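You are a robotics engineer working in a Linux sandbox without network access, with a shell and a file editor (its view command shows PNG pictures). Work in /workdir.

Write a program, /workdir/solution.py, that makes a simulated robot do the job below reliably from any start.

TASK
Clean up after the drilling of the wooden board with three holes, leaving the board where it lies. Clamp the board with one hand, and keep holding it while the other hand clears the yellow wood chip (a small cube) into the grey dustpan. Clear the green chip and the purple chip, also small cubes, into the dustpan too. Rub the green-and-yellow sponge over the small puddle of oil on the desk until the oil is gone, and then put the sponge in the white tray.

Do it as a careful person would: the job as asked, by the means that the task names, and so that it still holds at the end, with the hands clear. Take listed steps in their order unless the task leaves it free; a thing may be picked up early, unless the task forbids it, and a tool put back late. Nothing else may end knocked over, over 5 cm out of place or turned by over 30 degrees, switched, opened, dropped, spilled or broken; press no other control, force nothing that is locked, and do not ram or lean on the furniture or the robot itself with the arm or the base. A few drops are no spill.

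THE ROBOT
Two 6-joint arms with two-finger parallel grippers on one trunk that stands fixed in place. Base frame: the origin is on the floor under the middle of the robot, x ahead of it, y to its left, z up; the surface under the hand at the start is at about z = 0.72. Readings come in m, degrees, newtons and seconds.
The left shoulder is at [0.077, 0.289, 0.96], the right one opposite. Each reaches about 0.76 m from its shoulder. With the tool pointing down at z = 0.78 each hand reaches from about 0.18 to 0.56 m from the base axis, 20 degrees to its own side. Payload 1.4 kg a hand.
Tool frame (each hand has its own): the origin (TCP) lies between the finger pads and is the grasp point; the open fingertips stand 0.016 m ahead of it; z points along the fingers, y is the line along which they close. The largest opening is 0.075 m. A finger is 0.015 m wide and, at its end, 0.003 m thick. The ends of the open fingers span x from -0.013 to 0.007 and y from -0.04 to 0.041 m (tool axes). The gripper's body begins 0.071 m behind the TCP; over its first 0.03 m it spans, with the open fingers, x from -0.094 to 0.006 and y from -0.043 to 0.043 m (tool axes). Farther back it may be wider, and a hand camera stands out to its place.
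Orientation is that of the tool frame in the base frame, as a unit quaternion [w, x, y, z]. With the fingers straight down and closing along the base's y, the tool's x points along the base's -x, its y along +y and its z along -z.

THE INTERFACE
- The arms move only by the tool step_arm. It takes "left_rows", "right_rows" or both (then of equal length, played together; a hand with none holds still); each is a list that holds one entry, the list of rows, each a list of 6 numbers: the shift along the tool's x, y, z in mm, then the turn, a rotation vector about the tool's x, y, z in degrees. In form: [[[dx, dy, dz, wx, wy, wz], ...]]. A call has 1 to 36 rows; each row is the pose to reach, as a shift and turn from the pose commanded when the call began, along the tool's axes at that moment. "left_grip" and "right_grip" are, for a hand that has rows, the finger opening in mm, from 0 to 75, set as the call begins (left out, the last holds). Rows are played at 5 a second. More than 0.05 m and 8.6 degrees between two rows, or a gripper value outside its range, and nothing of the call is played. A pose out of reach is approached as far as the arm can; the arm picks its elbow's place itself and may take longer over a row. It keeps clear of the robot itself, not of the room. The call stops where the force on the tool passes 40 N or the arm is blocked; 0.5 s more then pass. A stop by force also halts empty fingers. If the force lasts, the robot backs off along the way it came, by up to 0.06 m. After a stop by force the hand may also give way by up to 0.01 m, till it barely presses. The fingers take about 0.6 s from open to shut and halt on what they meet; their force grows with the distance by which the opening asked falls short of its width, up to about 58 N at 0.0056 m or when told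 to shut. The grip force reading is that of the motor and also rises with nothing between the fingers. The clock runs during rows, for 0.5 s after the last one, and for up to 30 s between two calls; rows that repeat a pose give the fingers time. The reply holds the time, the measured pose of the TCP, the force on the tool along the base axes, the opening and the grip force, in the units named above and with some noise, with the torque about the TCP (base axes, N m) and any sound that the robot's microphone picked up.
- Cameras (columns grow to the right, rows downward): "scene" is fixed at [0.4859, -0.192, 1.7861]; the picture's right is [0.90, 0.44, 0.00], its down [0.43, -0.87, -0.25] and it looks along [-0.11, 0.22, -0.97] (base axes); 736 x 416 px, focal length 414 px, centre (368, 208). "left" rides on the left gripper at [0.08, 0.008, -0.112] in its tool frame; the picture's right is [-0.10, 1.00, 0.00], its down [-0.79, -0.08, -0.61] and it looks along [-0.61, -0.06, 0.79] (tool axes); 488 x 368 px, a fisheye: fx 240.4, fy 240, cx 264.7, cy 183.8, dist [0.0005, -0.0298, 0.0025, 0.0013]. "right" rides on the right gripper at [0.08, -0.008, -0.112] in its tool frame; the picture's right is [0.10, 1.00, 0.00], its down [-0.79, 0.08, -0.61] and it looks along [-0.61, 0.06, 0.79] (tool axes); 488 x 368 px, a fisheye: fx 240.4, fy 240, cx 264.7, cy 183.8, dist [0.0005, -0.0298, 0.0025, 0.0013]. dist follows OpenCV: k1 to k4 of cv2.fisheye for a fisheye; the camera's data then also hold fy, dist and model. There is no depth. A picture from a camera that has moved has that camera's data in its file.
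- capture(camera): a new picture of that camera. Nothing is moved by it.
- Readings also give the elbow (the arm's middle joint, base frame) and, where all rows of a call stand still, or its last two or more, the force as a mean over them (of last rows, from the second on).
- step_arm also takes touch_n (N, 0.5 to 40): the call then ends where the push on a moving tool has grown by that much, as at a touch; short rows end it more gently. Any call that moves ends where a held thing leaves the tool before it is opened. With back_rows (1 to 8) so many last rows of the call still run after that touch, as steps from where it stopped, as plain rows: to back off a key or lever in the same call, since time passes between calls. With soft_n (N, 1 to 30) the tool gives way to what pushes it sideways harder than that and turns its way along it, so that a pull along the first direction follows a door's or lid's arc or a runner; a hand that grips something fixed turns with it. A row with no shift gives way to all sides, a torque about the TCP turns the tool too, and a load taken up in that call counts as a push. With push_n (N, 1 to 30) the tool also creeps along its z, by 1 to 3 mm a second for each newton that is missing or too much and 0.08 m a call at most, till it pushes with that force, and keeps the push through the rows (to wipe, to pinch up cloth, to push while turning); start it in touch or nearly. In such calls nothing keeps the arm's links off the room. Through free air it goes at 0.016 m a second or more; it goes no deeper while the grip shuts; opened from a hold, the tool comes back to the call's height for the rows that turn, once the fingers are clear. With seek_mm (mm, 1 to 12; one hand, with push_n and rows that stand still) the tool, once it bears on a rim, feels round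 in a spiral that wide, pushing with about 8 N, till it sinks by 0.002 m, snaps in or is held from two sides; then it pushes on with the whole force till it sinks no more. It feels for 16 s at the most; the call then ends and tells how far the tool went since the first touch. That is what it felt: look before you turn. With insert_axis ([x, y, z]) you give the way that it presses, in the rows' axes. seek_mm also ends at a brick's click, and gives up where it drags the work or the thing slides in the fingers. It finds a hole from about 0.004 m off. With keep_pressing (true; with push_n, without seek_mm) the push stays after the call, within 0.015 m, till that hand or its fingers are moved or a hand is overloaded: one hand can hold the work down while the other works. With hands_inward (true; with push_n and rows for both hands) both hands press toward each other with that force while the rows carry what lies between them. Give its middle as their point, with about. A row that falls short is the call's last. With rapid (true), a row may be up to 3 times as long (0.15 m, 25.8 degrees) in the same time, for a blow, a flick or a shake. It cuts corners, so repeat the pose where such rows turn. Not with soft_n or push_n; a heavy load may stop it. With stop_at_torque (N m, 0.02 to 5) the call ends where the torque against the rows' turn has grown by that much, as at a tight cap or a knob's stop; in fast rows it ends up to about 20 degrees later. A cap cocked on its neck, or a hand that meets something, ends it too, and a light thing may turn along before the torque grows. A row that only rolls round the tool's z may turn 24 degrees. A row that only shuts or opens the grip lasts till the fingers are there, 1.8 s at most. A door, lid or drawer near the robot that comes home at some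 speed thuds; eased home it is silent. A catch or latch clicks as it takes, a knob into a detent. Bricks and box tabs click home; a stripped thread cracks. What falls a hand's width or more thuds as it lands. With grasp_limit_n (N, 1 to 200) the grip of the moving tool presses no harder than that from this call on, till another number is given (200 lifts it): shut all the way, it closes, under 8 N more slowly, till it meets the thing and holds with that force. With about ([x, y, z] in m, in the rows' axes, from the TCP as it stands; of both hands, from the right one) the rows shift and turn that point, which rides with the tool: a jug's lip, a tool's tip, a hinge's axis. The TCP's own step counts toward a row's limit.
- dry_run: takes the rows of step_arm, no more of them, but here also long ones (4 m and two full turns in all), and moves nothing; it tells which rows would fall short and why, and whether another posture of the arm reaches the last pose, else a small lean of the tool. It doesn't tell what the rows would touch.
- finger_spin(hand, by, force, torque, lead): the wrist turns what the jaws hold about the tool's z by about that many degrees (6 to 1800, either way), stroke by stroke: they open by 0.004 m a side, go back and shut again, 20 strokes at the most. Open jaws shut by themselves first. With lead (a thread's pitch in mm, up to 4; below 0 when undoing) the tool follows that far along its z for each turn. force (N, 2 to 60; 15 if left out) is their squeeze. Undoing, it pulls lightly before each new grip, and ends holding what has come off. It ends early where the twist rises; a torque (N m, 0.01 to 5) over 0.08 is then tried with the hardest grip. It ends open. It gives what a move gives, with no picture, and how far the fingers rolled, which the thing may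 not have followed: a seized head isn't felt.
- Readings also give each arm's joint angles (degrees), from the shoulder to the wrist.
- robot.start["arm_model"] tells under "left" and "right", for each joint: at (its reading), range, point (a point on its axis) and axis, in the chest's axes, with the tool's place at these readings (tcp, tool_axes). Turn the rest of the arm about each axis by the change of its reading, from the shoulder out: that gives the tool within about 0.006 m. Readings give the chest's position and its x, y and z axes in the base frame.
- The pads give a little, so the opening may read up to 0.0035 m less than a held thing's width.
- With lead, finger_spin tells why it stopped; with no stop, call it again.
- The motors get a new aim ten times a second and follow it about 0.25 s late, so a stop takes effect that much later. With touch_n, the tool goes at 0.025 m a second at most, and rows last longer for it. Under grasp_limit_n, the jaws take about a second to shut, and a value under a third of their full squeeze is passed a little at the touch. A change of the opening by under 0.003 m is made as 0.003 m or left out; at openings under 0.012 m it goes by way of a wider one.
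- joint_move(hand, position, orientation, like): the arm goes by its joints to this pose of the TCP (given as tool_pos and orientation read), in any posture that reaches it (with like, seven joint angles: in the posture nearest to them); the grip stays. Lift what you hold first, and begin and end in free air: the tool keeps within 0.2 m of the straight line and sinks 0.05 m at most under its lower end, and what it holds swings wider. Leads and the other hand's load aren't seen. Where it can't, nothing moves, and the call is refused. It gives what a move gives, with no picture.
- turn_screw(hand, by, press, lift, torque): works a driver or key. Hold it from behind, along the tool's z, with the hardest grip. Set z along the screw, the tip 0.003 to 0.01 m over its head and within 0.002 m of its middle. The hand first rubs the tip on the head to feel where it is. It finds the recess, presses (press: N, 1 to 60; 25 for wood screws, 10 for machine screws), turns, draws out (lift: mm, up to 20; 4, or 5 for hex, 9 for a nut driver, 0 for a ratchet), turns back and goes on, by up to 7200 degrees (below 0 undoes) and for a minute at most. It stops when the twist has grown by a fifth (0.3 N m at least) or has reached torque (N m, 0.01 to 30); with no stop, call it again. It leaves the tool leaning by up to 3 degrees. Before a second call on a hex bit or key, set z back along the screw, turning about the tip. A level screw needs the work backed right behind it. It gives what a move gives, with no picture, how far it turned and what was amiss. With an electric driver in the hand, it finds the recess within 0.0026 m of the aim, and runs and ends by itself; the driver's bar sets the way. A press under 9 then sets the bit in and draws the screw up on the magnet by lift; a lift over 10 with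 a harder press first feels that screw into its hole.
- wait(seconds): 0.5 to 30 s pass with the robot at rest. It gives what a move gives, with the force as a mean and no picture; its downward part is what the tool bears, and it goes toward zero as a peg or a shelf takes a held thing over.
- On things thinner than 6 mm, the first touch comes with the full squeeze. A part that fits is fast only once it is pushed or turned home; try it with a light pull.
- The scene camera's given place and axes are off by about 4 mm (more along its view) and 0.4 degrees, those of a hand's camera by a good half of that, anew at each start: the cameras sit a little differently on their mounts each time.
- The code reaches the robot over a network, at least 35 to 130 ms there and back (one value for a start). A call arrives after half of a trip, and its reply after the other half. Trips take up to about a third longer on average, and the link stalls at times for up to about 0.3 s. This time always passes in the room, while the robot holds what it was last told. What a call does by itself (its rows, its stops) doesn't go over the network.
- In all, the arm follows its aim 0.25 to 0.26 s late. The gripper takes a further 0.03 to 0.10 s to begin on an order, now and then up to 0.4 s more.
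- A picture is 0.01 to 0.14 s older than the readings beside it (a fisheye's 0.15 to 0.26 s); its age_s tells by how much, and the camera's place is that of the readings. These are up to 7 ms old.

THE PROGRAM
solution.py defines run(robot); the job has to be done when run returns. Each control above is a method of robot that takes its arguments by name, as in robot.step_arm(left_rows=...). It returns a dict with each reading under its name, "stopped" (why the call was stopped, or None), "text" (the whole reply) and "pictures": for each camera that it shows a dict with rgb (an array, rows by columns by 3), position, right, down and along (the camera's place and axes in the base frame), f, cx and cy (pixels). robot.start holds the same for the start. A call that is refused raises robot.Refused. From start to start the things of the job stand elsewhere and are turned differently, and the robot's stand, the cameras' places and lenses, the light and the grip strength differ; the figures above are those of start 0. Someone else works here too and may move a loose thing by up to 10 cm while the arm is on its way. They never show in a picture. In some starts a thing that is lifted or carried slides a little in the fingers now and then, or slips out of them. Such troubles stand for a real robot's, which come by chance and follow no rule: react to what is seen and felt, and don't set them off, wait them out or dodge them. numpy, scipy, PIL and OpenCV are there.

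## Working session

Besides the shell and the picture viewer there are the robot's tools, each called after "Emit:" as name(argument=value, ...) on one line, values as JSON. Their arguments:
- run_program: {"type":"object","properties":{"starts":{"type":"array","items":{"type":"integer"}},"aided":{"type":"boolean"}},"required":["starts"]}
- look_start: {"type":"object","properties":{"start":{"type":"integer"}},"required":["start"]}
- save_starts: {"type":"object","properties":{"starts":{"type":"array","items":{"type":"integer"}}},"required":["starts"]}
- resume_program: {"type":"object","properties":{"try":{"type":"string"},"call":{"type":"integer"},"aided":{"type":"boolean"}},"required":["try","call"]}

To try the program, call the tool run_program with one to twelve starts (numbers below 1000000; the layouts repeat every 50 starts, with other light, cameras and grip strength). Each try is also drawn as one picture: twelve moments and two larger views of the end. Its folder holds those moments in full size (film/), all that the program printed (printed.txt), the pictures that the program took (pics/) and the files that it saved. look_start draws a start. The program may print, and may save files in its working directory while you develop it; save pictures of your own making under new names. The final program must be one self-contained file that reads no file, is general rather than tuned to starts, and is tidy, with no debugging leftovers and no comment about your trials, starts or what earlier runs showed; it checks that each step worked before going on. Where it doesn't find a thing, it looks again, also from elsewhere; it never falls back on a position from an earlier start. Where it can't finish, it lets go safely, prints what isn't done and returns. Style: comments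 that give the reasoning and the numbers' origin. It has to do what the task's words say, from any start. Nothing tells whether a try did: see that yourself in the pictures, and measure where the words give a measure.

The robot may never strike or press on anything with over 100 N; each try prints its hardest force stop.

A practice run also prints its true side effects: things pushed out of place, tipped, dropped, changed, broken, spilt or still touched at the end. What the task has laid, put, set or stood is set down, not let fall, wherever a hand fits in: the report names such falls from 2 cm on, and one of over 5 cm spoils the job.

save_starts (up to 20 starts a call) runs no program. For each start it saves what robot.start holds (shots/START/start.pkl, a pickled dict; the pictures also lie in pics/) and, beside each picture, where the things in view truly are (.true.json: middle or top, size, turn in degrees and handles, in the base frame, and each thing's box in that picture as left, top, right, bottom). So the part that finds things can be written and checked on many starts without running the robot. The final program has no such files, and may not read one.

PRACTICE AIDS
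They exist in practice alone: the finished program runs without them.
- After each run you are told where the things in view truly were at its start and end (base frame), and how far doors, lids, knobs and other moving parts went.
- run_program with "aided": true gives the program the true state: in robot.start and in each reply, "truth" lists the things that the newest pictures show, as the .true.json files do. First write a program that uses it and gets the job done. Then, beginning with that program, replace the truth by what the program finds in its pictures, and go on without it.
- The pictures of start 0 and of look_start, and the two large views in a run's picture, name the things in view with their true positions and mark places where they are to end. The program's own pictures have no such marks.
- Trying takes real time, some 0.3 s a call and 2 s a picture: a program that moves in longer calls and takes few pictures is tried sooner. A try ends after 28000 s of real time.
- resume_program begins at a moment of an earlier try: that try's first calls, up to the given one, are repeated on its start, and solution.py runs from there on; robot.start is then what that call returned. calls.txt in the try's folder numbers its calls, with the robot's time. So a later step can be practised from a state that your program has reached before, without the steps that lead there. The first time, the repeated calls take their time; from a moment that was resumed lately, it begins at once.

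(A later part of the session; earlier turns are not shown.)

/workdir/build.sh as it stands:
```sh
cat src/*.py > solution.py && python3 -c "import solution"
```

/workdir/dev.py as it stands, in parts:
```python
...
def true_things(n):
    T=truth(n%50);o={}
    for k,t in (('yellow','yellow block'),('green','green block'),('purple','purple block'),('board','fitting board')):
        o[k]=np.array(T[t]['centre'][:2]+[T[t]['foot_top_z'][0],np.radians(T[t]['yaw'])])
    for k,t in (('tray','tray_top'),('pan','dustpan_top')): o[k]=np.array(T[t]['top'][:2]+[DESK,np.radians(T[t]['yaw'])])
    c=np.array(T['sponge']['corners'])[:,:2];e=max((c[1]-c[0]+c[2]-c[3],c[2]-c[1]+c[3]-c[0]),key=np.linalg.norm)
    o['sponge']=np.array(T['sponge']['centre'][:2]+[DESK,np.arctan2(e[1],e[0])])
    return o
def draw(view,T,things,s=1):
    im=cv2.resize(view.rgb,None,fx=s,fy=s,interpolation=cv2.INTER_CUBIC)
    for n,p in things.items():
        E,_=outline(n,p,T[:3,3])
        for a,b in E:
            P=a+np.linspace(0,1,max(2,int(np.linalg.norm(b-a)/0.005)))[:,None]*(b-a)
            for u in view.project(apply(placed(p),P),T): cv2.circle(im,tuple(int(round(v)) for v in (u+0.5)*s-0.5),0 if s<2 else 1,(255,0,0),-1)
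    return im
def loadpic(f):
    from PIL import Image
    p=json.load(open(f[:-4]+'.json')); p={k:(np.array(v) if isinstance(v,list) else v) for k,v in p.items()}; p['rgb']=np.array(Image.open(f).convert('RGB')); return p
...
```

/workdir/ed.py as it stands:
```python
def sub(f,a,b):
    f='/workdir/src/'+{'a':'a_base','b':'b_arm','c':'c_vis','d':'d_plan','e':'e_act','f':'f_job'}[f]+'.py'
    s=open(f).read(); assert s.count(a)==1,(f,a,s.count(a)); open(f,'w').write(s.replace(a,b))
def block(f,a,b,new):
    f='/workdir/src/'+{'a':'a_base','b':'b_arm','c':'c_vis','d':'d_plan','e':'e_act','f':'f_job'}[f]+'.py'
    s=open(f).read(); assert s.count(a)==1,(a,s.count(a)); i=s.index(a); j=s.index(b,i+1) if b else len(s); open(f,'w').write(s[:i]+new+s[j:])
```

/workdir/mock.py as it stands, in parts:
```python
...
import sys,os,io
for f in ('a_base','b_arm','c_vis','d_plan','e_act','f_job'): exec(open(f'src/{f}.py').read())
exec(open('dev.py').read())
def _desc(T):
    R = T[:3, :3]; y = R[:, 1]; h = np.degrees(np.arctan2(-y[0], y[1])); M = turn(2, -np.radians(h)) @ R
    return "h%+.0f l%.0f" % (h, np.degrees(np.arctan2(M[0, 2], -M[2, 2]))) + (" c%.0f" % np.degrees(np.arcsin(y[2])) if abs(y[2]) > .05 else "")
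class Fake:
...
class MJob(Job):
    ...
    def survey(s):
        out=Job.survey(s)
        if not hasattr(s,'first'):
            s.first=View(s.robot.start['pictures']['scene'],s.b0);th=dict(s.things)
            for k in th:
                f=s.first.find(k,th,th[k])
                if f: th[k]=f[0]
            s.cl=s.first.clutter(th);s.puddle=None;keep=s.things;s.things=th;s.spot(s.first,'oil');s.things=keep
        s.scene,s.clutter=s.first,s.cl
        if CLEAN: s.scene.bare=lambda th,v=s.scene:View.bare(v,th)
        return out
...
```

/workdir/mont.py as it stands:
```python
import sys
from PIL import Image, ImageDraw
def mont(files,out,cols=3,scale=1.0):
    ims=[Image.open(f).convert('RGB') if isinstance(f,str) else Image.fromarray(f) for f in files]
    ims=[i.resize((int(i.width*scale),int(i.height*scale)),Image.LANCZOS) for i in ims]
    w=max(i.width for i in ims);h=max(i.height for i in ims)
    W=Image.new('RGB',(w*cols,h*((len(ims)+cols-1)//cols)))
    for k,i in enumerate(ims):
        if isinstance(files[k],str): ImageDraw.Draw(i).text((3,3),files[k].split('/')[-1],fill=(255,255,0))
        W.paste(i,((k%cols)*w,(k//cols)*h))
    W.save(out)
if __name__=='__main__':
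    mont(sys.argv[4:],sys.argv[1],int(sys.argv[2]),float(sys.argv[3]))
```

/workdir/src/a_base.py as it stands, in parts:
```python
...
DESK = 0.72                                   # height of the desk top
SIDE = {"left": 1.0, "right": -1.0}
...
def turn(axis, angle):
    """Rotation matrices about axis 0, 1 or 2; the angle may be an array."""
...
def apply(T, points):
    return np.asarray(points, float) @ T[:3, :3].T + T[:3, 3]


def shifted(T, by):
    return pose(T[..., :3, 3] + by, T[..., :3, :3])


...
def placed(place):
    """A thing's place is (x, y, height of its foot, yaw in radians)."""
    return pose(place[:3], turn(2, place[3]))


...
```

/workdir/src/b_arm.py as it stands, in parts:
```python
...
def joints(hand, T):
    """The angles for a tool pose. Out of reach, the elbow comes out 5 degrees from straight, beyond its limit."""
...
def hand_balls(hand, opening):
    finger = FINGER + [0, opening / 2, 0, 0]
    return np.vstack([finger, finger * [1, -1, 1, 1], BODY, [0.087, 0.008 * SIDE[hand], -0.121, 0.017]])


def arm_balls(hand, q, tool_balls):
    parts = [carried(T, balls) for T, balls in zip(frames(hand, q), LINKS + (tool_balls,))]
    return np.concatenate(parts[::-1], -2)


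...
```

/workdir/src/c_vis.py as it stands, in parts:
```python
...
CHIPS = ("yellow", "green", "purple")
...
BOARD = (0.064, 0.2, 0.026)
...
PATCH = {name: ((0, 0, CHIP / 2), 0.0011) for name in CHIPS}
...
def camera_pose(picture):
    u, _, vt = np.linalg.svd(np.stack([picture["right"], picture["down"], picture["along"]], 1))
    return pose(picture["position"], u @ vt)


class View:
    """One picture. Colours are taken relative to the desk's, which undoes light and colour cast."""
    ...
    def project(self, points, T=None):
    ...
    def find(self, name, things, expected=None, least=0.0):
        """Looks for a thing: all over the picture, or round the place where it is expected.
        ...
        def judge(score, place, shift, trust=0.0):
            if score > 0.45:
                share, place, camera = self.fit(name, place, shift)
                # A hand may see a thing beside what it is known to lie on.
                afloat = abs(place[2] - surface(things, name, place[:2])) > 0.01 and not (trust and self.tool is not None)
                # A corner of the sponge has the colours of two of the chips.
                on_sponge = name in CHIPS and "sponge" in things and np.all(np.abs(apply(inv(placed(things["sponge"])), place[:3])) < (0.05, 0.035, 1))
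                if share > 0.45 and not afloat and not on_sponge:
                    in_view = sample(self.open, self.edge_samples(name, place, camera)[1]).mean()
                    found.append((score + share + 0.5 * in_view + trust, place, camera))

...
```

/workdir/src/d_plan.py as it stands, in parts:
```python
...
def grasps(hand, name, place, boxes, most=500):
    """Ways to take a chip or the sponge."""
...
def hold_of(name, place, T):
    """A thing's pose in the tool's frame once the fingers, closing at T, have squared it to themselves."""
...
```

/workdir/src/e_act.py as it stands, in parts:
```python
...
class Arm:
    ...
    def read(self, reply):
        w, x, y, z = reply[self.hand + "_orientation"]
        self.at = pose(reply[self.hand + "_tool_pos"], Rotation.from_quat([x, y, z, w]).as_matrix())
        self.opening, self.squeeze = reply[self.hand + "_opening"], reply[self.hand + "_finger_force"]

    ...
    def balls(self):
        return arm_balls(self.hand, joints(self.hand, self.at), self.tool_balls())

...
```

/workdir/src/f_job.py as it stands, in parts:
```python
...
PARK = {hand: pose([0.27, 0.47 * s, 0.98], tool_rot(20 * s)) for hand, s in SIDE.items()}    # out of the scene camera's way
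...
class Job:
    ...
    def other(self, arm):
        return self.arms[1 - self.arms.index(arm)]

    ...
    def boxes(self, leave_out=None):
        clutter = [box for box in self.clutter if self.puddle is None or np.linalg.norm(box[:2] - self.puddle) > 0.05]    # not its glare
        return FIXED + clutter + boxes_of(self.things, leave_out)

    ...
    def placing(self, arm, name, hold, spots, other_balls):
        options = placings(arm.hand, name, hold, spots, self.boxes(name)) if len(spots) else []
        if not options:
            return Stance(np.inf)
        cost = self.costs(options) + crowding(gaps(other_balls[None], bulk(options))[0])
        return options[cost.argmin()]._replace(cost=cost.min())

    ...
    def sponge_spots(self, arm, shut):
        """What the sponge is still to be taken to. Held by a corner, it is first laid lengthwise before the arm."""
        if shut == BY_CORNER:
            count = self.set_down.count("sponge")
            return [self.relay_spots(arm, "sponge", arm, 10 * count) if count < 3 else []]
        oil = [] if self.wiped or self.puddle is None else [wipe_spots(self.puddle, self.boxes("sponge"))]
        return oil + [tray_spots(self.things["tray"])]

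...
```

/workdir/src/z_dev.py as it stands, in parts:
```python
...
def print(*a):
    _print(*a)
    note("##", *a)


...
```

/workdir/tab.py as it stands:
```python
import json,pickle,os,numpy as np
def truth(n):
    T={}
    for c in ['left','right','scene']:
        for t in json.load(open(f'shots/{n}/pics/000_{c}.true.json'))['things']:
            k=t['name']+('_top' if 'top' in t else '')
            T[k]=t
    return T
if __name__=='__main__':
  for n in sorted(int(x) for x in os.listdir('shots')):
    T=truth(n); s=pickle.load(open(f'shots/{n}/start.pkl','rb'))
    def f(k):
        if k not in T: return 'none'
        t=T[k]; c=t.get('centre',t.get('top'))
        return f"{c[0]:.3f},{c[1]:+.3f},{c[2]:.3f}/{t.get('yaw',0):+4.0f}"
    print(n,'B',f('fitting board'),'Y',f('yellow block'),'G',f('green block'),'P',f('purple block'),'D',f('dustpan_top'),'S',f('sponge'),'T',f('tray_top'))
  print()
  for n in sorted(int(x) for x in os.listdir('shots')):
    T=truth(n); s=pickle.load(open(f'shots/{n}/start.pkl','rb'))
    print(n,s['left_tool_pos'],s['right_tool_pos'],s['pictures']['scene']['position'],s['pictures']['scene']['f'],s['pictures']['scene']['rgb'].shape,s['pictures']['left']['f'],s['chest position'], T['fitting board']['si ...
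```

View /workdir/shots/15/pics/000_scene.png

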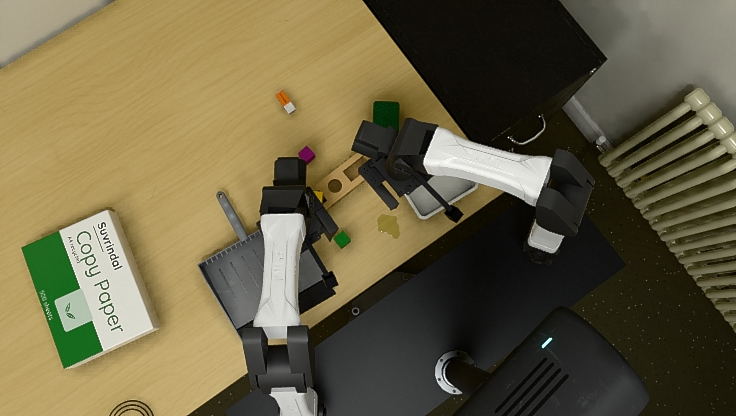

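```bash
cd /workdir && export OMP_NUM_THREADS=1 OPENBLAS_NUM_THREADS=1 && cat > t47.py <<'E'
import sys
src=open('mock.py').read().split("if __name__")[0]; exec(src)
n=int(sys.argv[1]);r=Fake(n);r.notes=[];j=MJob(r);j.truth=true_things(n);j.b0=np.vstack([a.balls() for a in j.arms])
j.survey()
print(j.things,j.puddle,j.clutter)
arm=j.arms[1]
for c in CHIPS: j.things.pop(c)
picks=grasps(arm.hand,'sponge',j.things['sponge'],j.boxes('sponge'))
print(len(picks))
for p in picks[:14]:
    hold=hold_of('sponge',j.things['sponge'],p.T)
    puts=[j.placing(arm,'sponge',hold,s,j.other(arm).balls()) for s in j.sponge_spots(arm,p.shut)]
    print('%.1f'%p.cost,_desc(p.T),p.shut,[('%.1f'%q.cost, q.T is not None and _desc(q.T)) for q in puts])
E
python t47.py 15; python t47.py 9
```

```text
{'board': array([ 0.449, -0.043,  0.72 , -3.072]), 'pan': array([0.379, 0.223, 0.72 , 3.054]), 'tray': array([ 0.311, -0.234,  0.72 ,  1.501]), 'sponge': array([ 0.513, -0.224,  0.72 ,  2.498]), 'yellow': array([ 0.444,  0.027,  0.746, -2.286]), 'green': array([0.332, 0.031, 0.72 , 1.641]), 'purple': array([ 0.553, -0.016,  0.72 ,  0.14 ])} [ 0.308 -0.082] [[ 0.6    0.584  1.392  0.113  0.16   0.78 ]
 [ 0.302 -0.176  1.523  0.022  0.033  0.765]
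 [ 0.293 -0.237  0.929  0.005  0.009  0.73 ]
 [ 0.588  0.042  0.954  0.011  0.008  0.735]
 [ 0.58   0.015  0.954  0.006  0.004  0.728]
 [ 0.697 -0.054  0.979  0.011  0.012  0.743]
 [ 0.728 -0.055  1.537  0.009  0.016  0.738]]
30
0.0 h-37 l20 0.044 [('1.8', 'h+90 l20'), ('inf', False)]
0.0 h-37 l15 0.044 [('1.0', 'h-0 l7'), ('inf', False)]
0.0 h-37 l25 0.044 [('1.8', 'h+90 l25'), ('inf', False)]
0.1 h-37 l10 0.044 [('1.0', 'h-0 l2'), ('inf', False)]
0.1 h-37 l30 0.044 [('1.8', 'h+90 l30'), ('inf', False)]
0.1 h-37 l5 0.044 [('0.6', 'h-0 l5'), ('inf', False)]
0.1 h-37 l35 0.044 [('1.9', 'h+90 l35'), ('inf', False)]
0.2 h-37 l0 0.044 [('0.6', 'h-0 l0'), ('inf', False)]
0.3 h-37 l40 0.044 [('2.1', 'h+90 l40'), ('inf', False)]
2.4 h-37 l45 0.044 [('2.4', 'h+90 l37'), ('inf', False)]
4.0 h+8 l35 0.02 [('inf', False)]
4.0 h+98 l35 0.02 [('inf', False)]
4.0 h+8 l40 0.02 [('inf', False)]
4.0 h+8 l30 0.02 [('inf', False)]
{'board': array([ 0.471, -0.027,  0.72 , -3.054]), 'pan': array([ 0.444,  0.229,  0.72 , -3.054]), 'tray': array([ 0.282, -0.241,  0.72 ,  0.716]), 'sponge': array([ 0.558, -0.206,  0.72 ,  0.817]), 'yellow': array([ 0.464,  0.042,  0.746, -2.269]), 'green': array([ 0.359,  0.028,  0.72 , -2.129]), 'purple': array([ 0.608, -0.009,  0.72 ,  0.436])} [ 0.288 -0.086] [[ 0.675 -0.054  1.551  0.01   0.01   0.74 ]
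 [ 0.708 -0.055  1.551  0.007  0.013  0.734]
 [ 0.574  0.589  1.395  0.116  0.159  0.78 ]]
22
0.0 h+47 l20 0.044 [('3.1', 'h+45 l20'), ('1.3', 'h+41 l12')]
0.0 h+47 l15 0.044 [('2.1', 'h+30 l7'), ('1.3', 'h+41 l7')]
0.0 h+47 l25 0.044 [('3.4', 'h+45 l17'), ('1.5', 'h+41 l17')]
0.1 h+47 l30 0.044 [('3.7', 'h+45 l22'), ('1.7', 'h+49 l22')]
0.1 h+47 l35 0.044 [('4.4', 'h+105 l35'), ('1.8', 'h+49 l27')]
0.1 h+47 l10 0.044 [('2.0', 'h+15 l2'), ('1.1', 'h+41 l10')]
0.2 h+47 l40 0.044 [('4.6', 'h+105 l40'), ('2.3', 'h+49 l32')]
0.4 h+47 l45 0.044 [('4.8', 'h+105 l37'), ('2.9', 'h+49 l30')]
0.7 h+47 l50 0.044 [('5.1', 'h+105 l42'), ('3.6', 'h+49 l35')]
2.1 h+47 l5 0.044 [('1.6', 'h+30 l5'), ('1.0', 'h+41 l5')]
4.0 h+2 l35 0.02 [('4.5', 'h-24 l35')]
4.0 h+92 l35 0.02 [('4.5', 'h+66 l35')]
4.0 h+2 l30 0.02 [('4.4', 'h-24 l30')]
4.0 h+92 l30 0.02 [('4.4', 'h+66 l30')]
```

```bash
cd /workdir && ls runs | tail -12; grep -v "^  \[" runs/025_start162/log.txt | cut -c1-260 | head -40
```

```text
023_start130
023_start143
024_start103
025_start144
025_start153
025_start156
025_start162
025_start163
025_start175
025_start177
025_start189
026_start163
survey boa(0.546 -0.055 0.720 36) pan(0.515 0.203 0.720 4) tra(0.380 -0.266 0.720 91) spo(0.549 -0.320 0.720 140) yel(0.586 -0.111 0.746 82) gre(0.361 -0.012 0.720 80) pur(0.676 -0.042 0.720 14) unseen set() oil [ 0.36355138 -0.09071936] clutter 4
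plan left yellow 13.4 0.6s pick 5.2 [ 0.585 -0.099  0.764] h-83 l60 c0 partner 4.0 [0.483 0.015 0.749] h+36 l55 c0 gap 25
plan left yellow 6.7 2.4s pick 4.3 [ 0.582 -0.1    0.766] h-68 l50 c0 partner 0.9 [ 0.466 -0.003  0.764] h-70 l0 c50 gap 41
sight board [-18.2  15.6   0. ] -1.7 dz -1.9 tilt [-0.1  0.2] share 0.99
sight board [ 51.5 224.7   0. ] 146.9 dz 1.5 tilt [ 0.2 -1.4] share 0.76
## Setback: the board has been moved
survey boa(0.557 -0.036 0.720 48) pan(0.516 0.213 0.720 4) tra(0.381 -0.256 0.720 91) spo(0.550 -0.311 0.720 141) yel(0.588 -0.101 0.746 82) gre(0.363 -0.002 0.720 80) pur(0.677 -0.032 0.720 13) unseen set() oil [ 0.36492182 -0.08081371] clutter 4
plan left yellow 11.3 0.6s pick 4.2 [ 0.586 -0.089  0.764] h-83 l60 c0 partner 2.0 [0.481 0.019 0.75 ] h+48 l50 c0 gap 20
plan left yellow 5.4 2.4s pick 2.8 [ 0.587 -0.093  0.763] h-83 l55 c10 partner 1.7 [ 0.462 -0.002  0.76 ] h-70 l0 c65 gap 54
sight board [-28.8  -4.1   0. ] -14.4 dz -1.2 tilt [-0.3  0.2] share 0.99
sight board [-0.3 -2.   0. ] -0.4 dz -1.3 tilt [-0.2 -0. ] share 0.33
arrived board
plan left yellow 2.8 0.1s pick 2.4 [ 0.563 -0.098  0.763] h-83 l50 c10 partner 0.0 [0.443 0.014 0.755] h-78 l-2 c64 gap 62
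sight yellow [ 6.3 -2.7  0. ] -5.6 dz -5.2 tilt [1.2 1.4] share 1.00
sight yellow [1.3 4.1 0. ] 1.2 dz -0.7 tilt [ 1.2 -0. ] share 0.88
arrived yellow
put left yellow
sight pan [5.8 1.6 0. ] -3.6 dz -2.8 tilt [-0.1  0.8] share 0.72
sight yellow [17.5 -6.   0. ] -3.9 dz -2.5 tilt [-0.4 -0.1] share 1.00
survey boa(0.538 -0.039 0.720 48) pan(0.498 0.209 0.720 4) tra(0.363 -0.259 0.720 91) spo(0.532 -0.314 0.720 141) gre(0.344 -0.006 0.720 80) pur(0.658 -0.035 0.720 14) yel(0.501 0.206 0.725 -30) unseen {'board', 'green'} oil [ 0.3463155  -0.08446204] clutter 3
plan left green 0.7 0.1s pick 0.5 [0.345 0.001 0.745] h-100 l20 c0 partner 0.0 [ 0.27 -0.47  0.98] h-20 l-0 c-0 gap 292
sight green [-5.5 -8.8  0. ] -4.1 dz 1.3 tilt [0.2 0.1] share 1.00
sight green [0.5 1.1 0. ] -0.3 dz -0.0 tilt [ 0.2 -0.3] share 1.00
arrived green
put left green
sight pan [3.  2.5 0. ] -2.3 dz -1.3 tilt [1.9 0.8] share 0.94
sight green [ 0.5 -0.9  0. ] -3.6 dz 2.6 tilt [-0.2  1. ] share 0.92
survey boa(0.531 -0.046 0.720 36) pan(0.501 0.211 0.720 4) tra(0.365 -0.257 0.720 91) spo(0.534 -0.312 0.720 141) pur(0.661 -0.033 0.720 14) yel(0.504 0.208 0.725 -30) gre(0.502 0.151 0.725 -76) unseen set() oil [ 0.34872634 -0.08247039] clutter 4
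plan left purple 5.3 0.1s pick 4.7 [ 0.654 -0.03   0.737] h-31 l50 c0 partner 0.0 [ 0.27  -0.471  0.981] h-20 l0 c-0 gap 431
plan right purple 4.3 1.5s pick 2.8 [ 0.651 -0.036  0.742] h+14 l40 c0 partner 0.0 [0.271 0.472 0.976] h+20 l0 c-0 gap 447
sight purple [-0.9  4.9  0. ] -2.3 dz 0.4 tilt [ 0.4 -0.2] share 1.00
sight purple [-0.7 -2.   0. ] 0.3 dz -0.9 tilt [-0.2  0. ] share 1.00
arrived purple
put right purple
sight purple [3.6 0.3 0. ] -0.5 dz 1.2 tilt [0.2 0.3] share 1.00
survey boa(0.530 -0.044 0.720 36) pan(0.500 0.214 0.720 4) tra(0.364 -0.255 0.720 91) spo(0.533 -0.310 0.720 141) yel(0.503 0.210 0.725 -30) gre(0.501 0.153 0.725 -75) pur(0.330 -0.003 0.720 43) unseen set() oil [ 0.34740177 -0.08013679] clutter 4
plan left purple 0.7 0.2s pick 0.5 [0.326 0.003 0.745] h-47 l20 c0 partner 0.0 [ 0.27  -0.468  0.98 ] h-20 l-0 c-0 gap 305
sight purple [-1.7 -7.9  0. ] -2.8 dz 0.9 tilt [ 1.2 -0.8] share 1.00
sight purple [2.1 1.6 0. ] -0.0 dz -0.3 tilt [ 0.2 -0. ] share 1.00
arrived purple
```

```bash
cd /workdir && export OMP_NUM_THREADS=1 OPENBLAS_NUM_THREADS=1 && ls runs/025_start162/pics | head; cat > t48.py <<'E'
import sys
for f in ('a_base','b_arm','c_vis','d_plan','e_act','f_job'): exec(open(f'src/{f}.py').read())
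exec(open('dev.py').read())
fs=sorted(glob.glob('runs/025_start162/pics/*scene.png'))[1:3]
_fit=View.fit
def fit(s,name,place,shift):
    o=_fit(s,name,place,shift);print('   fit',place,shift,'->','%.2f'%o[0],o[1],np.degrees(o[1][3]).round());return o
View.fit=fit
_m=View.match
def match(s,*a):
    o=_m(s,*a);print('  match %.2f'%o[0]);return o
View.match=match
ims=[]
for f in fs:
    v=View(loadpic(f));print(f)
    o=v.find('board',{})
    im=draw(v,o[1],{'board':o[0]},4);u,w=(v.project(o[0][:3])*4).astype(int);ims.append(im[w-200:w+200,u-250:u+250])
from PIL import Image
Image.fromarray(np.hstack(ims)).save('v/a.png')
E
python t48.py
```

```text
000_left.json
000_left.png
000_right.json
000_right.png
000_scene.json
000_scene.png
004_scene.json
004_scene.png
008_right.json
008_right.png
runs/025_start162/pics/004_scene.png
  match 0.88
   fit [0.792 0.514 0.72  2.932] [-3.295  1.647] -> 0.70 [0.791 0.508 0.72  2.976] 171.0
  match 0.89
   fit [ 0.832 -0.063  0.72   1.571] [0.    3.515] -> 0.79 [ 0.845 -0.067  0.72   1.526] 87.0
  match 0.36
  match 0.59
   fit [ 0.749 -0.064  0.72   1.257] [0.    3.501] -> 0.34 [ 0.757 -0.063  0.72   1.282] 73.0
  match 0.37
  match 0.66
   fit [ 0.523 -0.022  0.72   3.77 ] [-5.163  1.721] -> 0.48 [ 0.532 -0.035  0.72   3.763] 216.0
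  match 0.55
   fit [0.536 0.455 0.72  4.608] [ 3.258 -3.258] -> 0.31 [0.527 0.465 0.72  4.529] 259.0
  match 1.00
   fit [ 0.541 -0.057  0.72   0.524] [0. 0.] -> 1.00 [ 0.546 -0.055  0.72   0.625] 36.0
  match 0.76
   fit [ 0.449 -0.32   0.72   0.   ] [0. 0.] -> 0.34 [ 0.454 -0.322  0.72  -0.005] -0.0
  match 0.43
  match 0.38
  match 0.08
  match 0.14
  match 0.02
  match 0.11
  match 0.00
  match 0.01
runs/025_start162/pics/020_scene.png
  match 0.87
   fit [0.791 0.513 0.72  2.932] [-3.295  1.648] -> 0.70 [0.791 0.508 0.72  2.973] 170.0
  match 0.90
   fit [ 0.832 -0.063  0.72   1.571] [0.    3.515] -> 0.76 [ 0.845 -0.063  0.72   1.591] 91.0
  match 0.58
   fit [0.765 0.435 0.72  1.676] [1.656 1.656] -> 0.27 [0.771 0.438 0.72  1.658] 95.0
  match 0.59
   fit [ 0.749 -0.064  0.72   1.257] [0.    3.501] -> 0.38 [ 0.757 -0.063  0.72   1.288] 74.0
  match 0.35
  match 0.36
  match 0.66
   fit [ 0.522 -0.022  0.72   3.77 ] [-5.162  1.721] -> 0.51 [ 0.532 -0.035  0.72   3.76 ] 215.0
  match 0.58
   fit [0.498 0.461 0.72  4.608] [3.238 3.238] -> 0.31 [0.51  0.468 0.72  4.602] 264.0
  match 1.00
   fit [ 0.541 -0.057  0.72   0.524] [0. 0.] -> 1.00 [ 0.546 -0.055  0.72   0.625] 36.0
  match 0.75
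   fit [ 0.449 -0.32   0.72   0.   ] [0. 0.] -> 0.36 [ 0.453 -0.32   0.72  -0.028] -2.0
  match 0.41
  match 0.42
  match 0.21
  match 0.30
  match 0.39
  match 0.11
  match 0.00
  match 0.01
```

View /workdir/v/a.png

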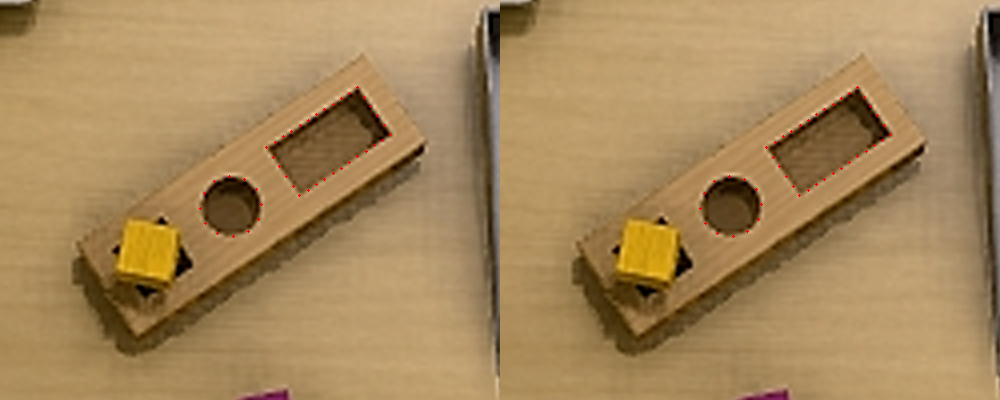

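```bash
cd /workdir && export OMP_NUM_THREADS=1 OPENBLAS_NUM_THREADS=1 && grep -n "capture scene" runs/025_start162/log.txt | head -3; ls runs/025_start162/pics/*scene.png | head -4; cat > t48.py <<'E'
import sys
for f in ('a_base','b_arm','c_vis','d_plan','e_act','f_job'): exec(open(f'src/{f}.py').read())
exec(open('dev.py').read())
f='runs/025_start162/pics/020_scene.png'
_fit=View.fit
def fit(s,name,place,shift):
    o=_fit(s,name,place,shift)
    if abs(place[0]-.55)<.05 and abs(place[1]+.05)<.05: print('   fit',place,shift,'->','%.2f'%o[0],o[1],np.degrees(o[1][3]).round())
    return o
View.fit=fit
v=View(loadpic(f),bias=np.array([.002,.01,0]))
th={'board':np.array([.582,.195,.72,np.radians(181)]),'yellow':np.array([.588,-.101,.746,1.43])}
print(v.find('board',th,th['board'])[0])
for yaw in range(18,60,6):
    anchor=np.array(PATCH['board'][0]);middle=apply(placed(np.array([.548,-.045,.72,np.radians(36)])),anchor)
    g=np.r_[middle-turn(2,np.radians(yaw))@anchor,np.radians(yaw)]
    m=v.match('board',[g],5);print(yaw,'%.3f'%m[0],m[2]);v.fit('board',m[1],m[2])
E
python t48.py
```

```text
3:  [3] capture scene
19:  [16] capture scene
64:  [52] capture scene
runs/025_start162/pics/000_scene.png
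runs/025_start162/pics/004_scene.png
runs/025_start162/pics/020_scene.png
runs/025_start162/pics/065_scene.png
   fit [ 0.524 -0.012  0.72   3.77 ] [-5.162  1.721] -> 0.51 [ 0.534 -0.025  0.72   3.76 ] 215.0
   fit [ 0.543 -0.047  0.72   0.524] [0. 0.] -> 1.00 [ 0.548 -0.045  0.72   0.625] 36.0
[ 0.548 -0.045  0.72   0.625]
18 0.741 [0. 0.]
   fit [ 0.533 -0.053  0.72   0.314] [0. 0.] -> 0.46 [ 0.531 -0.053  0.72   0.31 ] 18.0
24 0.832 [1.667 0.   ]
   fit [ 0.538 -0.051  0.72   0.419] [1.667 0.   ] -> 1.00 [ 0.548 -0.045  0.72   0.625] 36.0
30 0.997 [0. 0.]
   fit [ 0.543 -0.048  0.72   0.524] [0. 0.] -> 1.00 [ 0.548 -0.045  0.72   0.625] 36.0
36 1.000 [0. 0.]
   fit [ 0.548 -0.045  0.72   0.628] [0. 0.] -> 1.00 [ 0.548 -0.045  0.72   0.625] 36.0
42 0.987 [-1.667  0.   ]
   fit [ 0.552 -0.041  0.72   0.733] [-1.667  0.   ] -> 1.00 [ 0.548 -0.045  0.72   0.625] 36.0
48 0.749 [0. 0.]
   fit [ 0.556 -0.037  0.72   0.838] [0. 0.] -> 1.00 [ 0.548 -0.045  0.72   0.626] 36.0
54 0.565 [ 0.    -1.667]
   fit [ 0.56  -0.033  0.72   0.942] [ 0.    -1.667] -> 1.00 [ 0.548 -0.045  0.72   0.624] 36.0
```

```bash
cd /workdir && export OMP_NUM_THREADS=1 OPENBLAS_NUM_THREADS=1 && sed -n 8,22p runs/025_start162/log.txt | cut -c1-200; cat > t48.py <<'E'
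import sys
for f in ('a_base','b_arm','c_vis','d_plan','e_act','f_job'): exec(open(f'src/{f}.py').read())
exec(open('dev.py').read())
f='runs/025_start162/pics/020_scene.png'
_fit=View.fit
def fit(s,name,place,shift):
    o=_fit(s,name,place,shift)
    if abs(place[0]-.55)<.05 and abs(place[1]+.05)<.05: print('   fit',place,shift,'->','%.2f'%o[0],o[1],np.degrees(o[1][3]).round())
    return o
View.fit=fit
arms=np.vstack([arm_balls(h,joints(h,PARK[h]),hand_balls(h,.075 if h=='left' else 0)) for h in SIDE])
v=View(loadpic(f),arms,bias=np.array([.00223,.00975,0]))
th={'board':np.array([.582,.195,.72,np.radians(181)]),'yellow':np.array([.588,-.101,.746,1.43])}
print(v.find('board',th,th['board'])[0])
print(v.find('board',th,least=2)[0])
E
python t48.py
```

```text
  [6] capture right
sight board [-18.2  15.6   0. ] -1.7 dz -1.9 tilt [-0.1  0.2] share 0.99
  [7] 19.4 r n2 at [0.45  0.014 0.818] e [ 0.7 -0.2  2.1] 0.4 F [ 2.  2. -3.] o 0.0 g 45.9  
  [8] 20.7 r n3 at [0.446 0.012 0.788] e [-3.5 -2.7 -2.9] 0.9 F [-1. -2.  2.] o 0.0 g 45.8  
  [9] 21.6 r n1 at [0.45  0.015 0.791] e [0.7 0.5 0.2] 0.1 F [-3. -1.  3.] o 0.0 g 45.2  
  [10] capture right
sight board [ 51.5 224.7   0. ] 146.9 dz 1.5 tilt [ 0.2 -1.4] share 0.76
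## Setback: the board has been moved
  [12] 23.9 r n1 at [0.45  0.015 0.791]  F [-2. -1.  2.] o 0.0 g 45.4 ['grasp_limit_n'] 
  [13] 25.2 r n3 at [0.452 0.016 0.82 ] e [3.2 1.2 4.1] 1.3 F [ 2.  3. -3.] o 0.0 g 46.0  
  [15] 31.9 r n26 at [ 0.27  -0.469  0.98 ] e [0.5 0.6 0.1] 0.8 F [ 0.  2. -3.] o 0.0 g 45.9  
  [16] capture scene
survey boa(0.557 -0.036 0.720 48) pan(0.516 0.213 0.720 4) tra(0.381 -0.256 0.720 91) spo(0.550 -0.311 0.720 141) yel(0.588 -0.101 0.746 82) gre(0.363 -0.002 0.720 80) pur(0.677 -0.032 0.720 13) unsee
plan left yellow 11.3 0.6s pick 4.2 [ 0.586 -0.089  0.764] h-83 l60 c0 partner 2.0 [0.481 0.019 0.75 ] h+48 l50 c0 gap 20
plan left yellow 5.4 2.4s pick 2.8 [ 0.587 -0.093  0.763] h-83 l55 c10 partner 1.7 [ 0.462 -0.002  0.76 ] h-70 l0 c65 gap 54
   fit [ 0.525 -0.012  0.72   3.77 ] [-5.162  1.721] -> 0.51 [ 0.534 -0.025  0.72   3.76 ] 215.0
   fit [ 0.543 -0.047  0.72   0.524] [0. 0.] -> 1.00 [ 0.548 -0.045  0.72   0.625] 36.0
[ 0.548 -0.045  0.72   0.625]
   fit [ 0.525 -0.012  0.72   3.77 ] [-5.162  1.721] -> 0.51 [ 0.534 -0.025  0.72   3.76 ] 215.0
   fit [ 0.543 -0.047  0.72   0.524] [0. 0.] -> 1.00 [ 0.548 -0.045  0.72   0.625] 36.0
[ 0.548 -0.045  0.72   0.625]
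```

```bash
cd /workdir && export OMP_NUM_THREADS=1 OPENBLAS_NUM_THREADS=1 && cat > t48.py <<'E'
import sys
for f in ('a_base','b_arm','c_vis','d_plan','e_act','f_job'): exec(open(f'src/{f}.py').read())
exec(open('dev.py').read())
f='runs/025_start162/pics/020_scene.png'
rng=np.random.default_rng(0)
for i in range(16):
    arms=np.vstack([arm_balls(h,joints(h,shifted(PARK[h],rng.normal(size=3)*.003)),hand_balls(h,.075 if h=='left' else 0)) for h in SIDE])
    p=loadpic(f);p['position']=p['position']+rng.normal(size=3)*1e-4
    v=View(p,arms,bias=np.array([.00223,.00975,0]))
    th={'board':np.array([.582,.195,.72,np.radians(181)]),'yellow':np.array([.588,-.101,.746 if i%2 else DESK+BOARD[2],1.43])}
    print(v.find('board',th,th['board'])[0],v.covered)
print(DESK+BOARD[2]==.746)
E
python t48.py
```

```text
[ 0.549 -0.045  0.72   0.625] True
[ 0.548 -0.045  0.72   0.625] True
[ 0.549 -0.045  0.72   0.624] True
[ 0.548 -0.045  0.72   0.625] True
[ 0.549 -0.045  0.72   0.625] True
[ 0.548 -0.045  0.72   0.625] True
[ 0.548 -0.045  0.72   0.624] True
[ 0.548 -0.045  0.72   0.625] True
[ 0.548 -0.045  0.72   0.625] True
[ 0.548 -0.045  0.72   0.624] True
[ 0.548 -0.045  0.72   0.624] True
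[ 0.548 -0.045  0.72   0.625] True
[ 0.548 -0.045  0.72   0.625] True
[ 0.548 -0.045  0.72   0.624] True
[ 0.548 -0.045  0.72   0.625] True
[ 0.548 -0.045  0.72   0.625] True
True
```

```bash
cd /workdir && export OMP_NUM_THREADS=1 OPENBLAS_NUM_THREADS=1 && sed -n 1,24p runs/025_start162/calls.txt | cut -c1-100; cat > t48.py <<'E'
import sys
for f in ('a_base','b_arm','c_vis','d_plan','e_act','f_job'): exec(open(f'src/{f}.py').read())
exec(open('dev.py').read())
f='runs/025_start162/pics/020_scene.png'
rng=np.random.default_rng(0)
_fit=View.fit
def fit(s,name,place,shift):
    o=_fit(s,name,place,shift)
    print('   fit',place,shift,'->','%.2f'%o[0],o[1],np.degrees(o[1][3]).round())
    return o
View.fit=fit
arms=np.vstack([arm_balls(h,joints(h,PARK[h]),hand_balls(h,.075 if h=='left' else 0)) for h in SIDE])
v=View(loadpic(f),arms,bias=np.array([.00223,.00975,0]))
th={'board':np.array([.582,.195,.72,np.radians(181)]),'yellow':np.array([.588,-.101,.746,1.43])}
print(v.find('board',th,th['board'])[0],v.covered)
E
python t48.py; grep -n "def spot" -A12 old/src_023/f_job.py; grep -n "_wrap(Job, \"survey\"" src/z_dev.py | cut -c1-100
```

```text
1 4.7 s step_arm
2 7.9 s step_arm
3 7.9 s capture
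4 17.0 s step_arm
5 18.1 s step_arm
6 18.2 s capture
7 19.4 s step_arm
8 20.7 s step_arm
9 21.6 s step_arm
10 21.7 s capture
11 23.2 s wait
12 23.9 s step_arm
13 25.2 s step_arm
14 30.8 s step_arm
15 31.9 s step_arm
16 32.0 s capture
17 40.9 s step_arm
18 42.5 s step_arm
19 42.5 s capture
20 43.9 s step_arm
21 44.9 s step_arm
22 46.0 s step_arm
23 46.0 s capture
24 47.5 s step_arm
   fit [0.793 0.523 0.72  2.932] [-3.295  1.648] -> 0.70 [0.794 0.517 0.72  2.975] 170.0
   fit [ 0.835 -0.053  0.72   1.571] [0.    3.515] -> 0.75 [ 0.848 -0.053  0.72   1.591] 91.0
   fit [0.768 0.445 0.72  1.676] [1.656 1.656] -> 0.27 [0.773 0.448 0.72  1.659] 95.0
   fit [ 0.751 -0.054  0.72   1.257] [0.    3.501] -> 0.41 [ 0.76  -0.053  0.72   1.289] 74.0
   fit [ 0.525 -0.012  0.72   3.77 ] [-5.162  1.721] -> 0.51 [ 0.534 -0.025  0.72   3.76 ] 215.0
   fit [0.501 0.471 0.72  4.608] [3.238 3.238] -> 0.27 [0.511 0.478 0.72  4.596] 263.0
   fit [ 0.543 -0.047  0.72   0.524] [0. 0.] -> 1.00 [ 0.548 -0.045  0.72   0.625] 36.0
   fit [ 0.451 -0.31   0.72   0.   ] [0. 0.] -> 0.36 [ 0.455 -0.311  0.72  -0.03 ] -2.0
   fit [0.274 0.39  0.72  0.105] [0. 0.] -> 0.29 [0.268 0.393 0.72  0.004] 0.0
[ 0.548 -0.045  0.72   0.625] True
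104:    def spot(self, view, name):
105-        """Notes where the view shows the named thing, if it does."""
106-        if name == "oil":
107-            patches = [patch for patch in view.oil(self.things) if cv2.contourArea(patch) > PUDDLE]
108-            if patches:
109-                self.puddle = (patches[0].min(0) + patches[0].max(0)) / 2
110-            return bool(patches)
111-        found = view.find(name, self.things, self.things.get(name))
112-        if found:
113-            self.things[name] = found[0]
114-        return bool(found)
115-
116-    def locate(self, *names):
94:_wrap(Job, "survey", lambda j, out: note("survey", " ".join(k[:3] + _pl(v) for k, v in j.things.i
```

```bash
cd /workdir && export OMP_NUM_THREADS=1 OPENBLAS_NUM_THREADS=1 && cat > e1.py <<'E'
from ed import *
sub('c','''                if share > 0.45 and not afloat and not on_sponge:
''','''                astray = expected is not None and np.linalg.norm(place[:2] - expected[:2]) > 0.15    # it is moved by 0.1 m at most
                if share > 0.45 and not (afloat or on_sponge or astray):
''')
E
python e1.py && sed -i "s/s.cl=s.first.clutter(th);/s.cl=s.first.clutter(th);s.cl=s.cl[np.linalg.norm(s.cl[:,:2]-s.truth['tray'][:2],axis=1)>.08];/" mock.py && python mock.py 15 13 27 43 44 39 24 36 && sh build.sh
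```

```text
15 l:yel 0.8 gap57 | l:gre 0.6 | l:pur 0.7 | r:spo 1.8 | ok  4s
13 l:yel 1.6 gap52 | l:gre 0.6 | l:pur inf | r:pur 8.8 h+32 l55 c-10 s8 | DRAW 60 | l:pur 6.6 h-50 l50 c10 s10 | r:pur 1.5 | r:spo 3.9 h+93 l30 s11 | ok  7s
27 l:yel 13.0 h-46 l45 s86 gap52 | l:yel 2.4 gap46 | PRESS | l:gre 0.6 | l:pur 9.7 h-41 l55 c10 s8 | r:pur inf | DRAW 60 | l:pur 3.1 h-33 l50 s23 | r:spo 1.4 | ok  4s
43 l:yel 2.5 gap62 | l:gre 0.8 | l:pur 8.8 h-11 l55 s7 | r:pur inf | DRAW 60 | l:pur 2.1 | r:spo 1.2 | ok  2s
44 l:yel inf | l:yel 3.4 h-55 l40 s84 gap35 | PRESS | l:gre 0.6 | l:pur 5.4 h-12 l30 s9 | r:pur inf | DRAW 60 | l:pur 0.9 | r:spo 1.2 | ok  5s
39 l:yel inf | l:yel 3.3 h-42 l45 s91 gap37 | PRESS | l:gre 0.6 | l:pur 7.7 h-19 l50 c-10 s6 | r:pur 9.2 h+41 l50 c-10 s13 | r:spo 1.2 | ok  6s
24 l:yel 1.2 gap62 | l:gre 0.6 | l:pur 6.0 h-65 l50 c10 s8 | r:pur 12.0 h+41 l45 c-10 s6 | r:spo 1.3 | ok  4s
36 l:yel 4.6 h-46 l45 s192 gap67 | l:gre 0.7 | l:pur 7.0 h-19 l45 c-10 s27 | r:pur 10.5 h+11 l40 c10 s16 | r:spo 1.6 | ok  3s
```

Emit:
run_program(starts=[213,227,243,244,239,224])

```text
start 213: the program ran to its end; ended at 246 s after 134 calls; force stops 0; side effects: none; picture: runs/027_start213/film.png
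truly, at the start (base frame, m): fitting board middle [0.522, 0.0, 0.733], turned 114.0 degrees; yellow block middle [0.586, 0.029, 0.761], turned 159.0 degrees; dustpan top [0.445, 0.226, 0.725], turned 3.0 degrees; green block middle [0.316, -0.046, 0.735], turned 68.0 degrees; purple block middle [0.718, -0.019, 0.735], turned 40.0 degrees; sponge middle [0.582, -0.203, 0.736]; tray top [0.391, -0.331, 0.724], turned -159.0 degrees; dustpan middle [0.407, 0.224, 0.752], turned 3.0 degrees; sorting tray middle [0.391, -0.331, 0.736], turned -159.0 degrees
truly, at the end (base frame, m): fitting board middle [0.523, 0.0, 0.733], turned 115.0 degrees; yellow block middle [0.456, 0.228, 0.739], turned 150.0 degrees; dustpan top [0.446, 0.227, 0.725], turned 3.0 degrees; green block middle [0.445, 0.181, 0.739], turned -132.0 degrees; purple block middle [0.446, 0.295, 0.739], turned -74.0 degrees; sponge middle [0.398, -0.329, 0.74]; tray top [0.392, -0.331, 0.724], turned -159.0 degrees; USB cable middle [0.311, 0.61, 0.722]; USB cable connector middle [0.316, 0.62, 0.723], turned 0.0 degrees; sorting tray middle [0.392, -0.331, 0.736], turned -159.0 degrees; USB cable connector middle [0.257, 0.668, 0.723], turned 180.0 degrees; dustpan middle [0.408, 0.225, 0.752], turned 3.0 degrees; ream of paper middle [0.62, 0.52, 0.746], turned 170.0 degrees
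truly, parts that move: top black filing cabinet drawer slides from 0 (shut) to 415 (open) mm: 0 at the start, 0 to 0 on the way, 0 at the end
The job is done.

start 227: the program ran to its end; ended at 196 s after 125 calls; force stops 0; side effects: none; picture: runs/027_start227/film.png
truly, at the start (base frame, m): fitting board middle [0.613, -0.053, 0.733], turned -91.0 degrees; yellow block middle [0.543, -0.052, 0.761], turned -46.0 degrees; dustpan top [0.518, 0.274, 0.725], turned 7.0 degrees; green block middle [0.43, 0.057, 0.735], turned -43.0 degrees; purple block middle [0.741, 0.079, 0.735], turned -41.0 degrees; sponge middle [0.612, -0.142, 0.736]; tray top [0.45, -0.214, 0.724], turned 70.0 degrees; sorting tray middle [0.45, -0.214, 0.736], turned 70.0 degrees; dustpan middle [0.481, 0.27, 0.752], turned 7.0 degrees
truly, at the end (base frame, m): fitting board middle [0.613, -0.053, 0.733], turned -91.0 degrees; yellow block middle [0.517, 0.277, 0.739], turned -31.0 degrees; dustpan top [0.519, 0.274, 0.725], turned 7.0 degrees; green block middle [0.511, 0.341, 0.739], turned 89.0 degrees; purple block middle [0.741, 0.079, 0.735], turned -41.0 degrees; sponge middle [0.453, -0.21, 0.74]; tray top [0.45, -0.214, 0.724], turned 70.0 degrees; USB cable middle [0.361, 0.71, 0.722]; USB cable connector middle [0.366, 0.719, 0.723], turned 0.0 degrees; USB cable connector middle [0.307, 0.768, 0.723], turned 180.0 degrees; sorting tray middle [0.45, -0.214, 0.736], turned 70.0 degrees; dustpan middle [0.481, 0.27, 0.752], turned 7.0 degrees
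Setback: as the left hand sees the purple, it can't get there this way
Setback: no hand has a way to take the purple to the pan
Setback: no hand has a way to take the purple to the pan
Setback: no hand has a way to take the purple to the pan
Setback: no hand has a way to take the purple to the pan
Setback: no hand has a way to take the purple to the pan
Setback: no hand has a way to take the purple to the pan
Setback: no hand has a way to take the purple to the pan
Setback: no hand has a way to take the purple to the pan
Setback: no hand has a way to take the purple to the pan
Setback: no hand has a way to take the purple to the pan
Setback: no hand has a way to take the purple to the pan
Setback: no hand has a way to take the purple to the pan
Setback: no hand has a way to take the purple to the pan
Setback: no hand has a way to take the purple to the pan
Setback: no hand has a way to take the purple to the pan
Not done: the purple chip isn't in the dustpan.

start 243: the program ran to its end; ended at 193 s after 109 calls; force stops 0; side effects: none; picture: runs/027_start243/film.png
truly, at the start (base frame, m): fitting board middle [0.572, -0.134, 0.733], turned 147.0 degrees; yellow block middle [0.61, -0.075, 0.761], turned -168.0 degrees; dustpan top [0.635, 0.248, 0.725], turned -13.0 degrees; green block middle [0.368, 0.096, 0.735], turned 32.0 degrees; purple block middle [0.722, 0.039, 0.735], turned 87.0 degrees; sponge middle [0.603, -0.326, 0.736]; tray top [0.376, -0.296, 0.724], turned -31.0 degrees; sorting tray middle [0.376, -0.296, 0.736], turned -31.0 degrees; dustpan middle [0.598, 0.257, 0.752], turned -13.0 degrees
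truly, at the end (base frame, m): fitting board middle [0.572, -0.135, 0.733], turned 147.0 degrees; yellow block middle [0.64, 0.245, 0.739], turned -60.0 degrees; dustpan top [0.635, 0.248, 0.725], turned -13.0 degrees; green block middle [0.618, 0.184, 0.739], turned 76.0 degrees; purple block middle [0.647, 0.314, 0.739], turned 74.0 degrees; sponge middle [0.379, -0.301, 0.74]; tray top [0.376, -0.296, 0.724], turned -31.0 degrees; sorting tray middle [0.376, -0.296, 0.736], turned -31.0 degrees; USB cable middle [0.361, 0.66, 0.722]; USB cable connector middle [0.366, 0.669, 0.723], turned 0.0 degrees; USB cable connector middle [0.307, 0.718, 0.723], turned 180.0 degrees
truly, parts that move: top black filing cabinet drawer slides from 0 (shut) to 415 (open) mm: 0 at the start, 0 to 0 on the way, 0 at the end
The job is done.

start 244: the program ran to its end; ended at 196 s after 110 calls; force stops 0; side effects: none; picture: runs/027_start244/film.png
truly, at the start (base frame, m): fitting board middle [0.5, -0.021, 0.733], turned -10.0 degrees; yellow block middle [0.488, -0.09, 0.761], turned 35.0 degrees; dustpan top [0.479, 0.316, 0.725], turned 96.0 degrees; green block middle [0.299, 0.081, 0.735], turned 46.0 degrees; purple block middle [0.654, 0.122, 0.735], turned -4.0 degrees; sponge middle [0.516, -0.207, 0.736]; tray top [0.33, -0.172, 0.724], turned -23.0 degrees; sorting tray middle [0.33, -0.172, 0.736], turned -23.0 degrees; dustpan middle [0.483, 0.278, 0.752], turned 96.0 degrees
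truly, at the end (base frame, m): fitting board middle [0.5, -0.021, 0.733], turned -10.0 degrees; yellow block middle [0.481, 0.315, 0.739], turned 75.0 degrees; dustpan top [0.48, 0.316, 0.725], turned 96.0 degrees; green block middle [0.412, 0.308, 0.739], turned 61.0 degrees; purple block middle [0.544, 0.322, 0.739], turned -45.0 degrees; sponge middle [0.331, -0.173, 0.74]; tray top [0.33, -0.172, 0.724], turned -23.0 degrees; USB cable middle [0.31, 0.71, 0.722]; dustpan middle [0.483, 0.278, 0.752], turned 96.0 degrees; USB cable connector middle [0.316, 0.72, 0.723], turned 0.0 degrees; sorting tray middle [0.33, -0.172, 0.736], turned -23.0 degrees; ream of paper middle [0.62, 0.62, 0.746], turned 170.0 degrees
truly, parts that move: top black filing cabinet drawer slides from 0 (shut) to 415 (open) mm: 0 at the start, 0 to 0 on the way, 0 at the end
The job is done.

start 239: the program ran to its end; ended at 223 s after 118 calls; force stops 0; side effects: none; picture: runs/027_start239/film.png
truly, at the start (base frame, m): fitting board middle [0.488, -0.038, 0.733], turned 3.0 degrees; yellow block middle [0.492, -0.108, 0.761], turned 48.0 degrees; dustpan top [0.49, 0.238, 0.725], turned -13.0 degrees; green block middle [0.387, 0.002, 0.735], turned -85.0 degrees; purple block middle [0.687, -0.008, 0.735], turned 176.0 degrees; sponge middle [0.525, -0.271, 0.736]; tray top [0.342, -0.312, 0.724], turned -167.0 degrees; sorting tray middle [0.342, -0.312, 0.736], turned -167.0 degrees; dustpan middle [0.454, 0.247, 0.752], turned -13.0 degrees
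truly, at the end (base frame, m): fitting board middle [0.488, -0.038, 0.733], turned 3.0 degrees; yellow block middle [0.49, 0.237, 0.739], turned 120.0 degrees; dustpan top [0.491, 0.238, 0.725], turned -13.0 degrees; green block middle [0.48, 0.175, 0.739], turned -164.0 degrees; purple block middle [0.503, 0.3, 0.739], turned -121.0 degrees; sponge middle [0.349, -0.312, 0.74]; tray top [0.342, -0.312, 0.724], turned -167.0 degrees; sorting tray middle [0.342, -0.312, 0.736], turned -167.0 degrees; USB cable middle [0.31, 0.66, 0.722]; USB cable connector middle [0.316, 0.67, 0.723], turned 0.0 degrees; USB cable connector middle [0.257, 0.718, 0.723], turned -180.0 degrees; dustpan middle [0.455, 0.247, 0.752], turned -13.0 degrees; ream of paper middle [0.62, 0.57, 0.746], turned 170.0 degrees
truly, parts that move: top black filing cabinet drawer slides from 0 (shut) to 415 (open) mm: 0 at the start, 0 to 0 on the way, 0 at the end
Setback: as the left hand sees the purple, it can't get there this way
The job is done.

start 224: the program ran to its end; ended at 222 s after 126 calls; force stops 0; side effects: none; picture: runs/027_start224/film.png
truly, at the start (base frame, m): fitting board middle [0.561, -0.039, 0.733], turned -147.0 degrees; yellow block middle [0.523, 0.02, 0.761], turned -102.0 degrees; dustpan top [0.531, 0.263, 0.725], turned -1.0 degrees; green block middle [0.394, 0.01, 0.735], turned -162.0 degrees; purple block middle [0.676, 0.02, 0.735], turned 33.0 degrees; sponge middle [0.625, -0.292, 0.736]; tray top [0.447, -0.286, 0.724], turned 159.0 degrees; sorting tray middle [0.447, -0.286, 0.736], turned 159.0 degrees; dustpan middle [0.493, 0.264, 0.752], turned -1.0 degrees
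truly, at the end (base frame, m): fitting board middle [0.561, -0.039, 0.733], turned -147.0 degrees; yellow block middle [0.533, 0.263, 0.739], turned -59.0 degrees; dustpan top [0.531, 0.263, 0.725], turned -1.0 degrees; green block middle [0.532, 0.325, 0.739], turned 134.0 degrees; purple block middle [0.528, 0.202, 0.739], turned 15.0 degrees; sponge middle [0.455, -0.28, 0.74]; tray top [0.449, -0.286, 0.724], turned 159.0 degrees; USB cable middle [0.311, 0.66, 0.722]; sorting tray middle [0.449, -0.286, 0.736], turned 159.0 degrees; dustpan middle [0.493, 0.264, 0.752], turned -1.0 degrees; ream of paper middle [0.62, 0.57, 0.746], turned 170.0 degrees
truly, parts that move: top black filing cabinet drawer slides from 0 (shut) to 415 (open) mm: 0 at the start, 0 to 0 on the way, 0 at the end
Setback: the left hand doesn't see the pan
The job is done.
```

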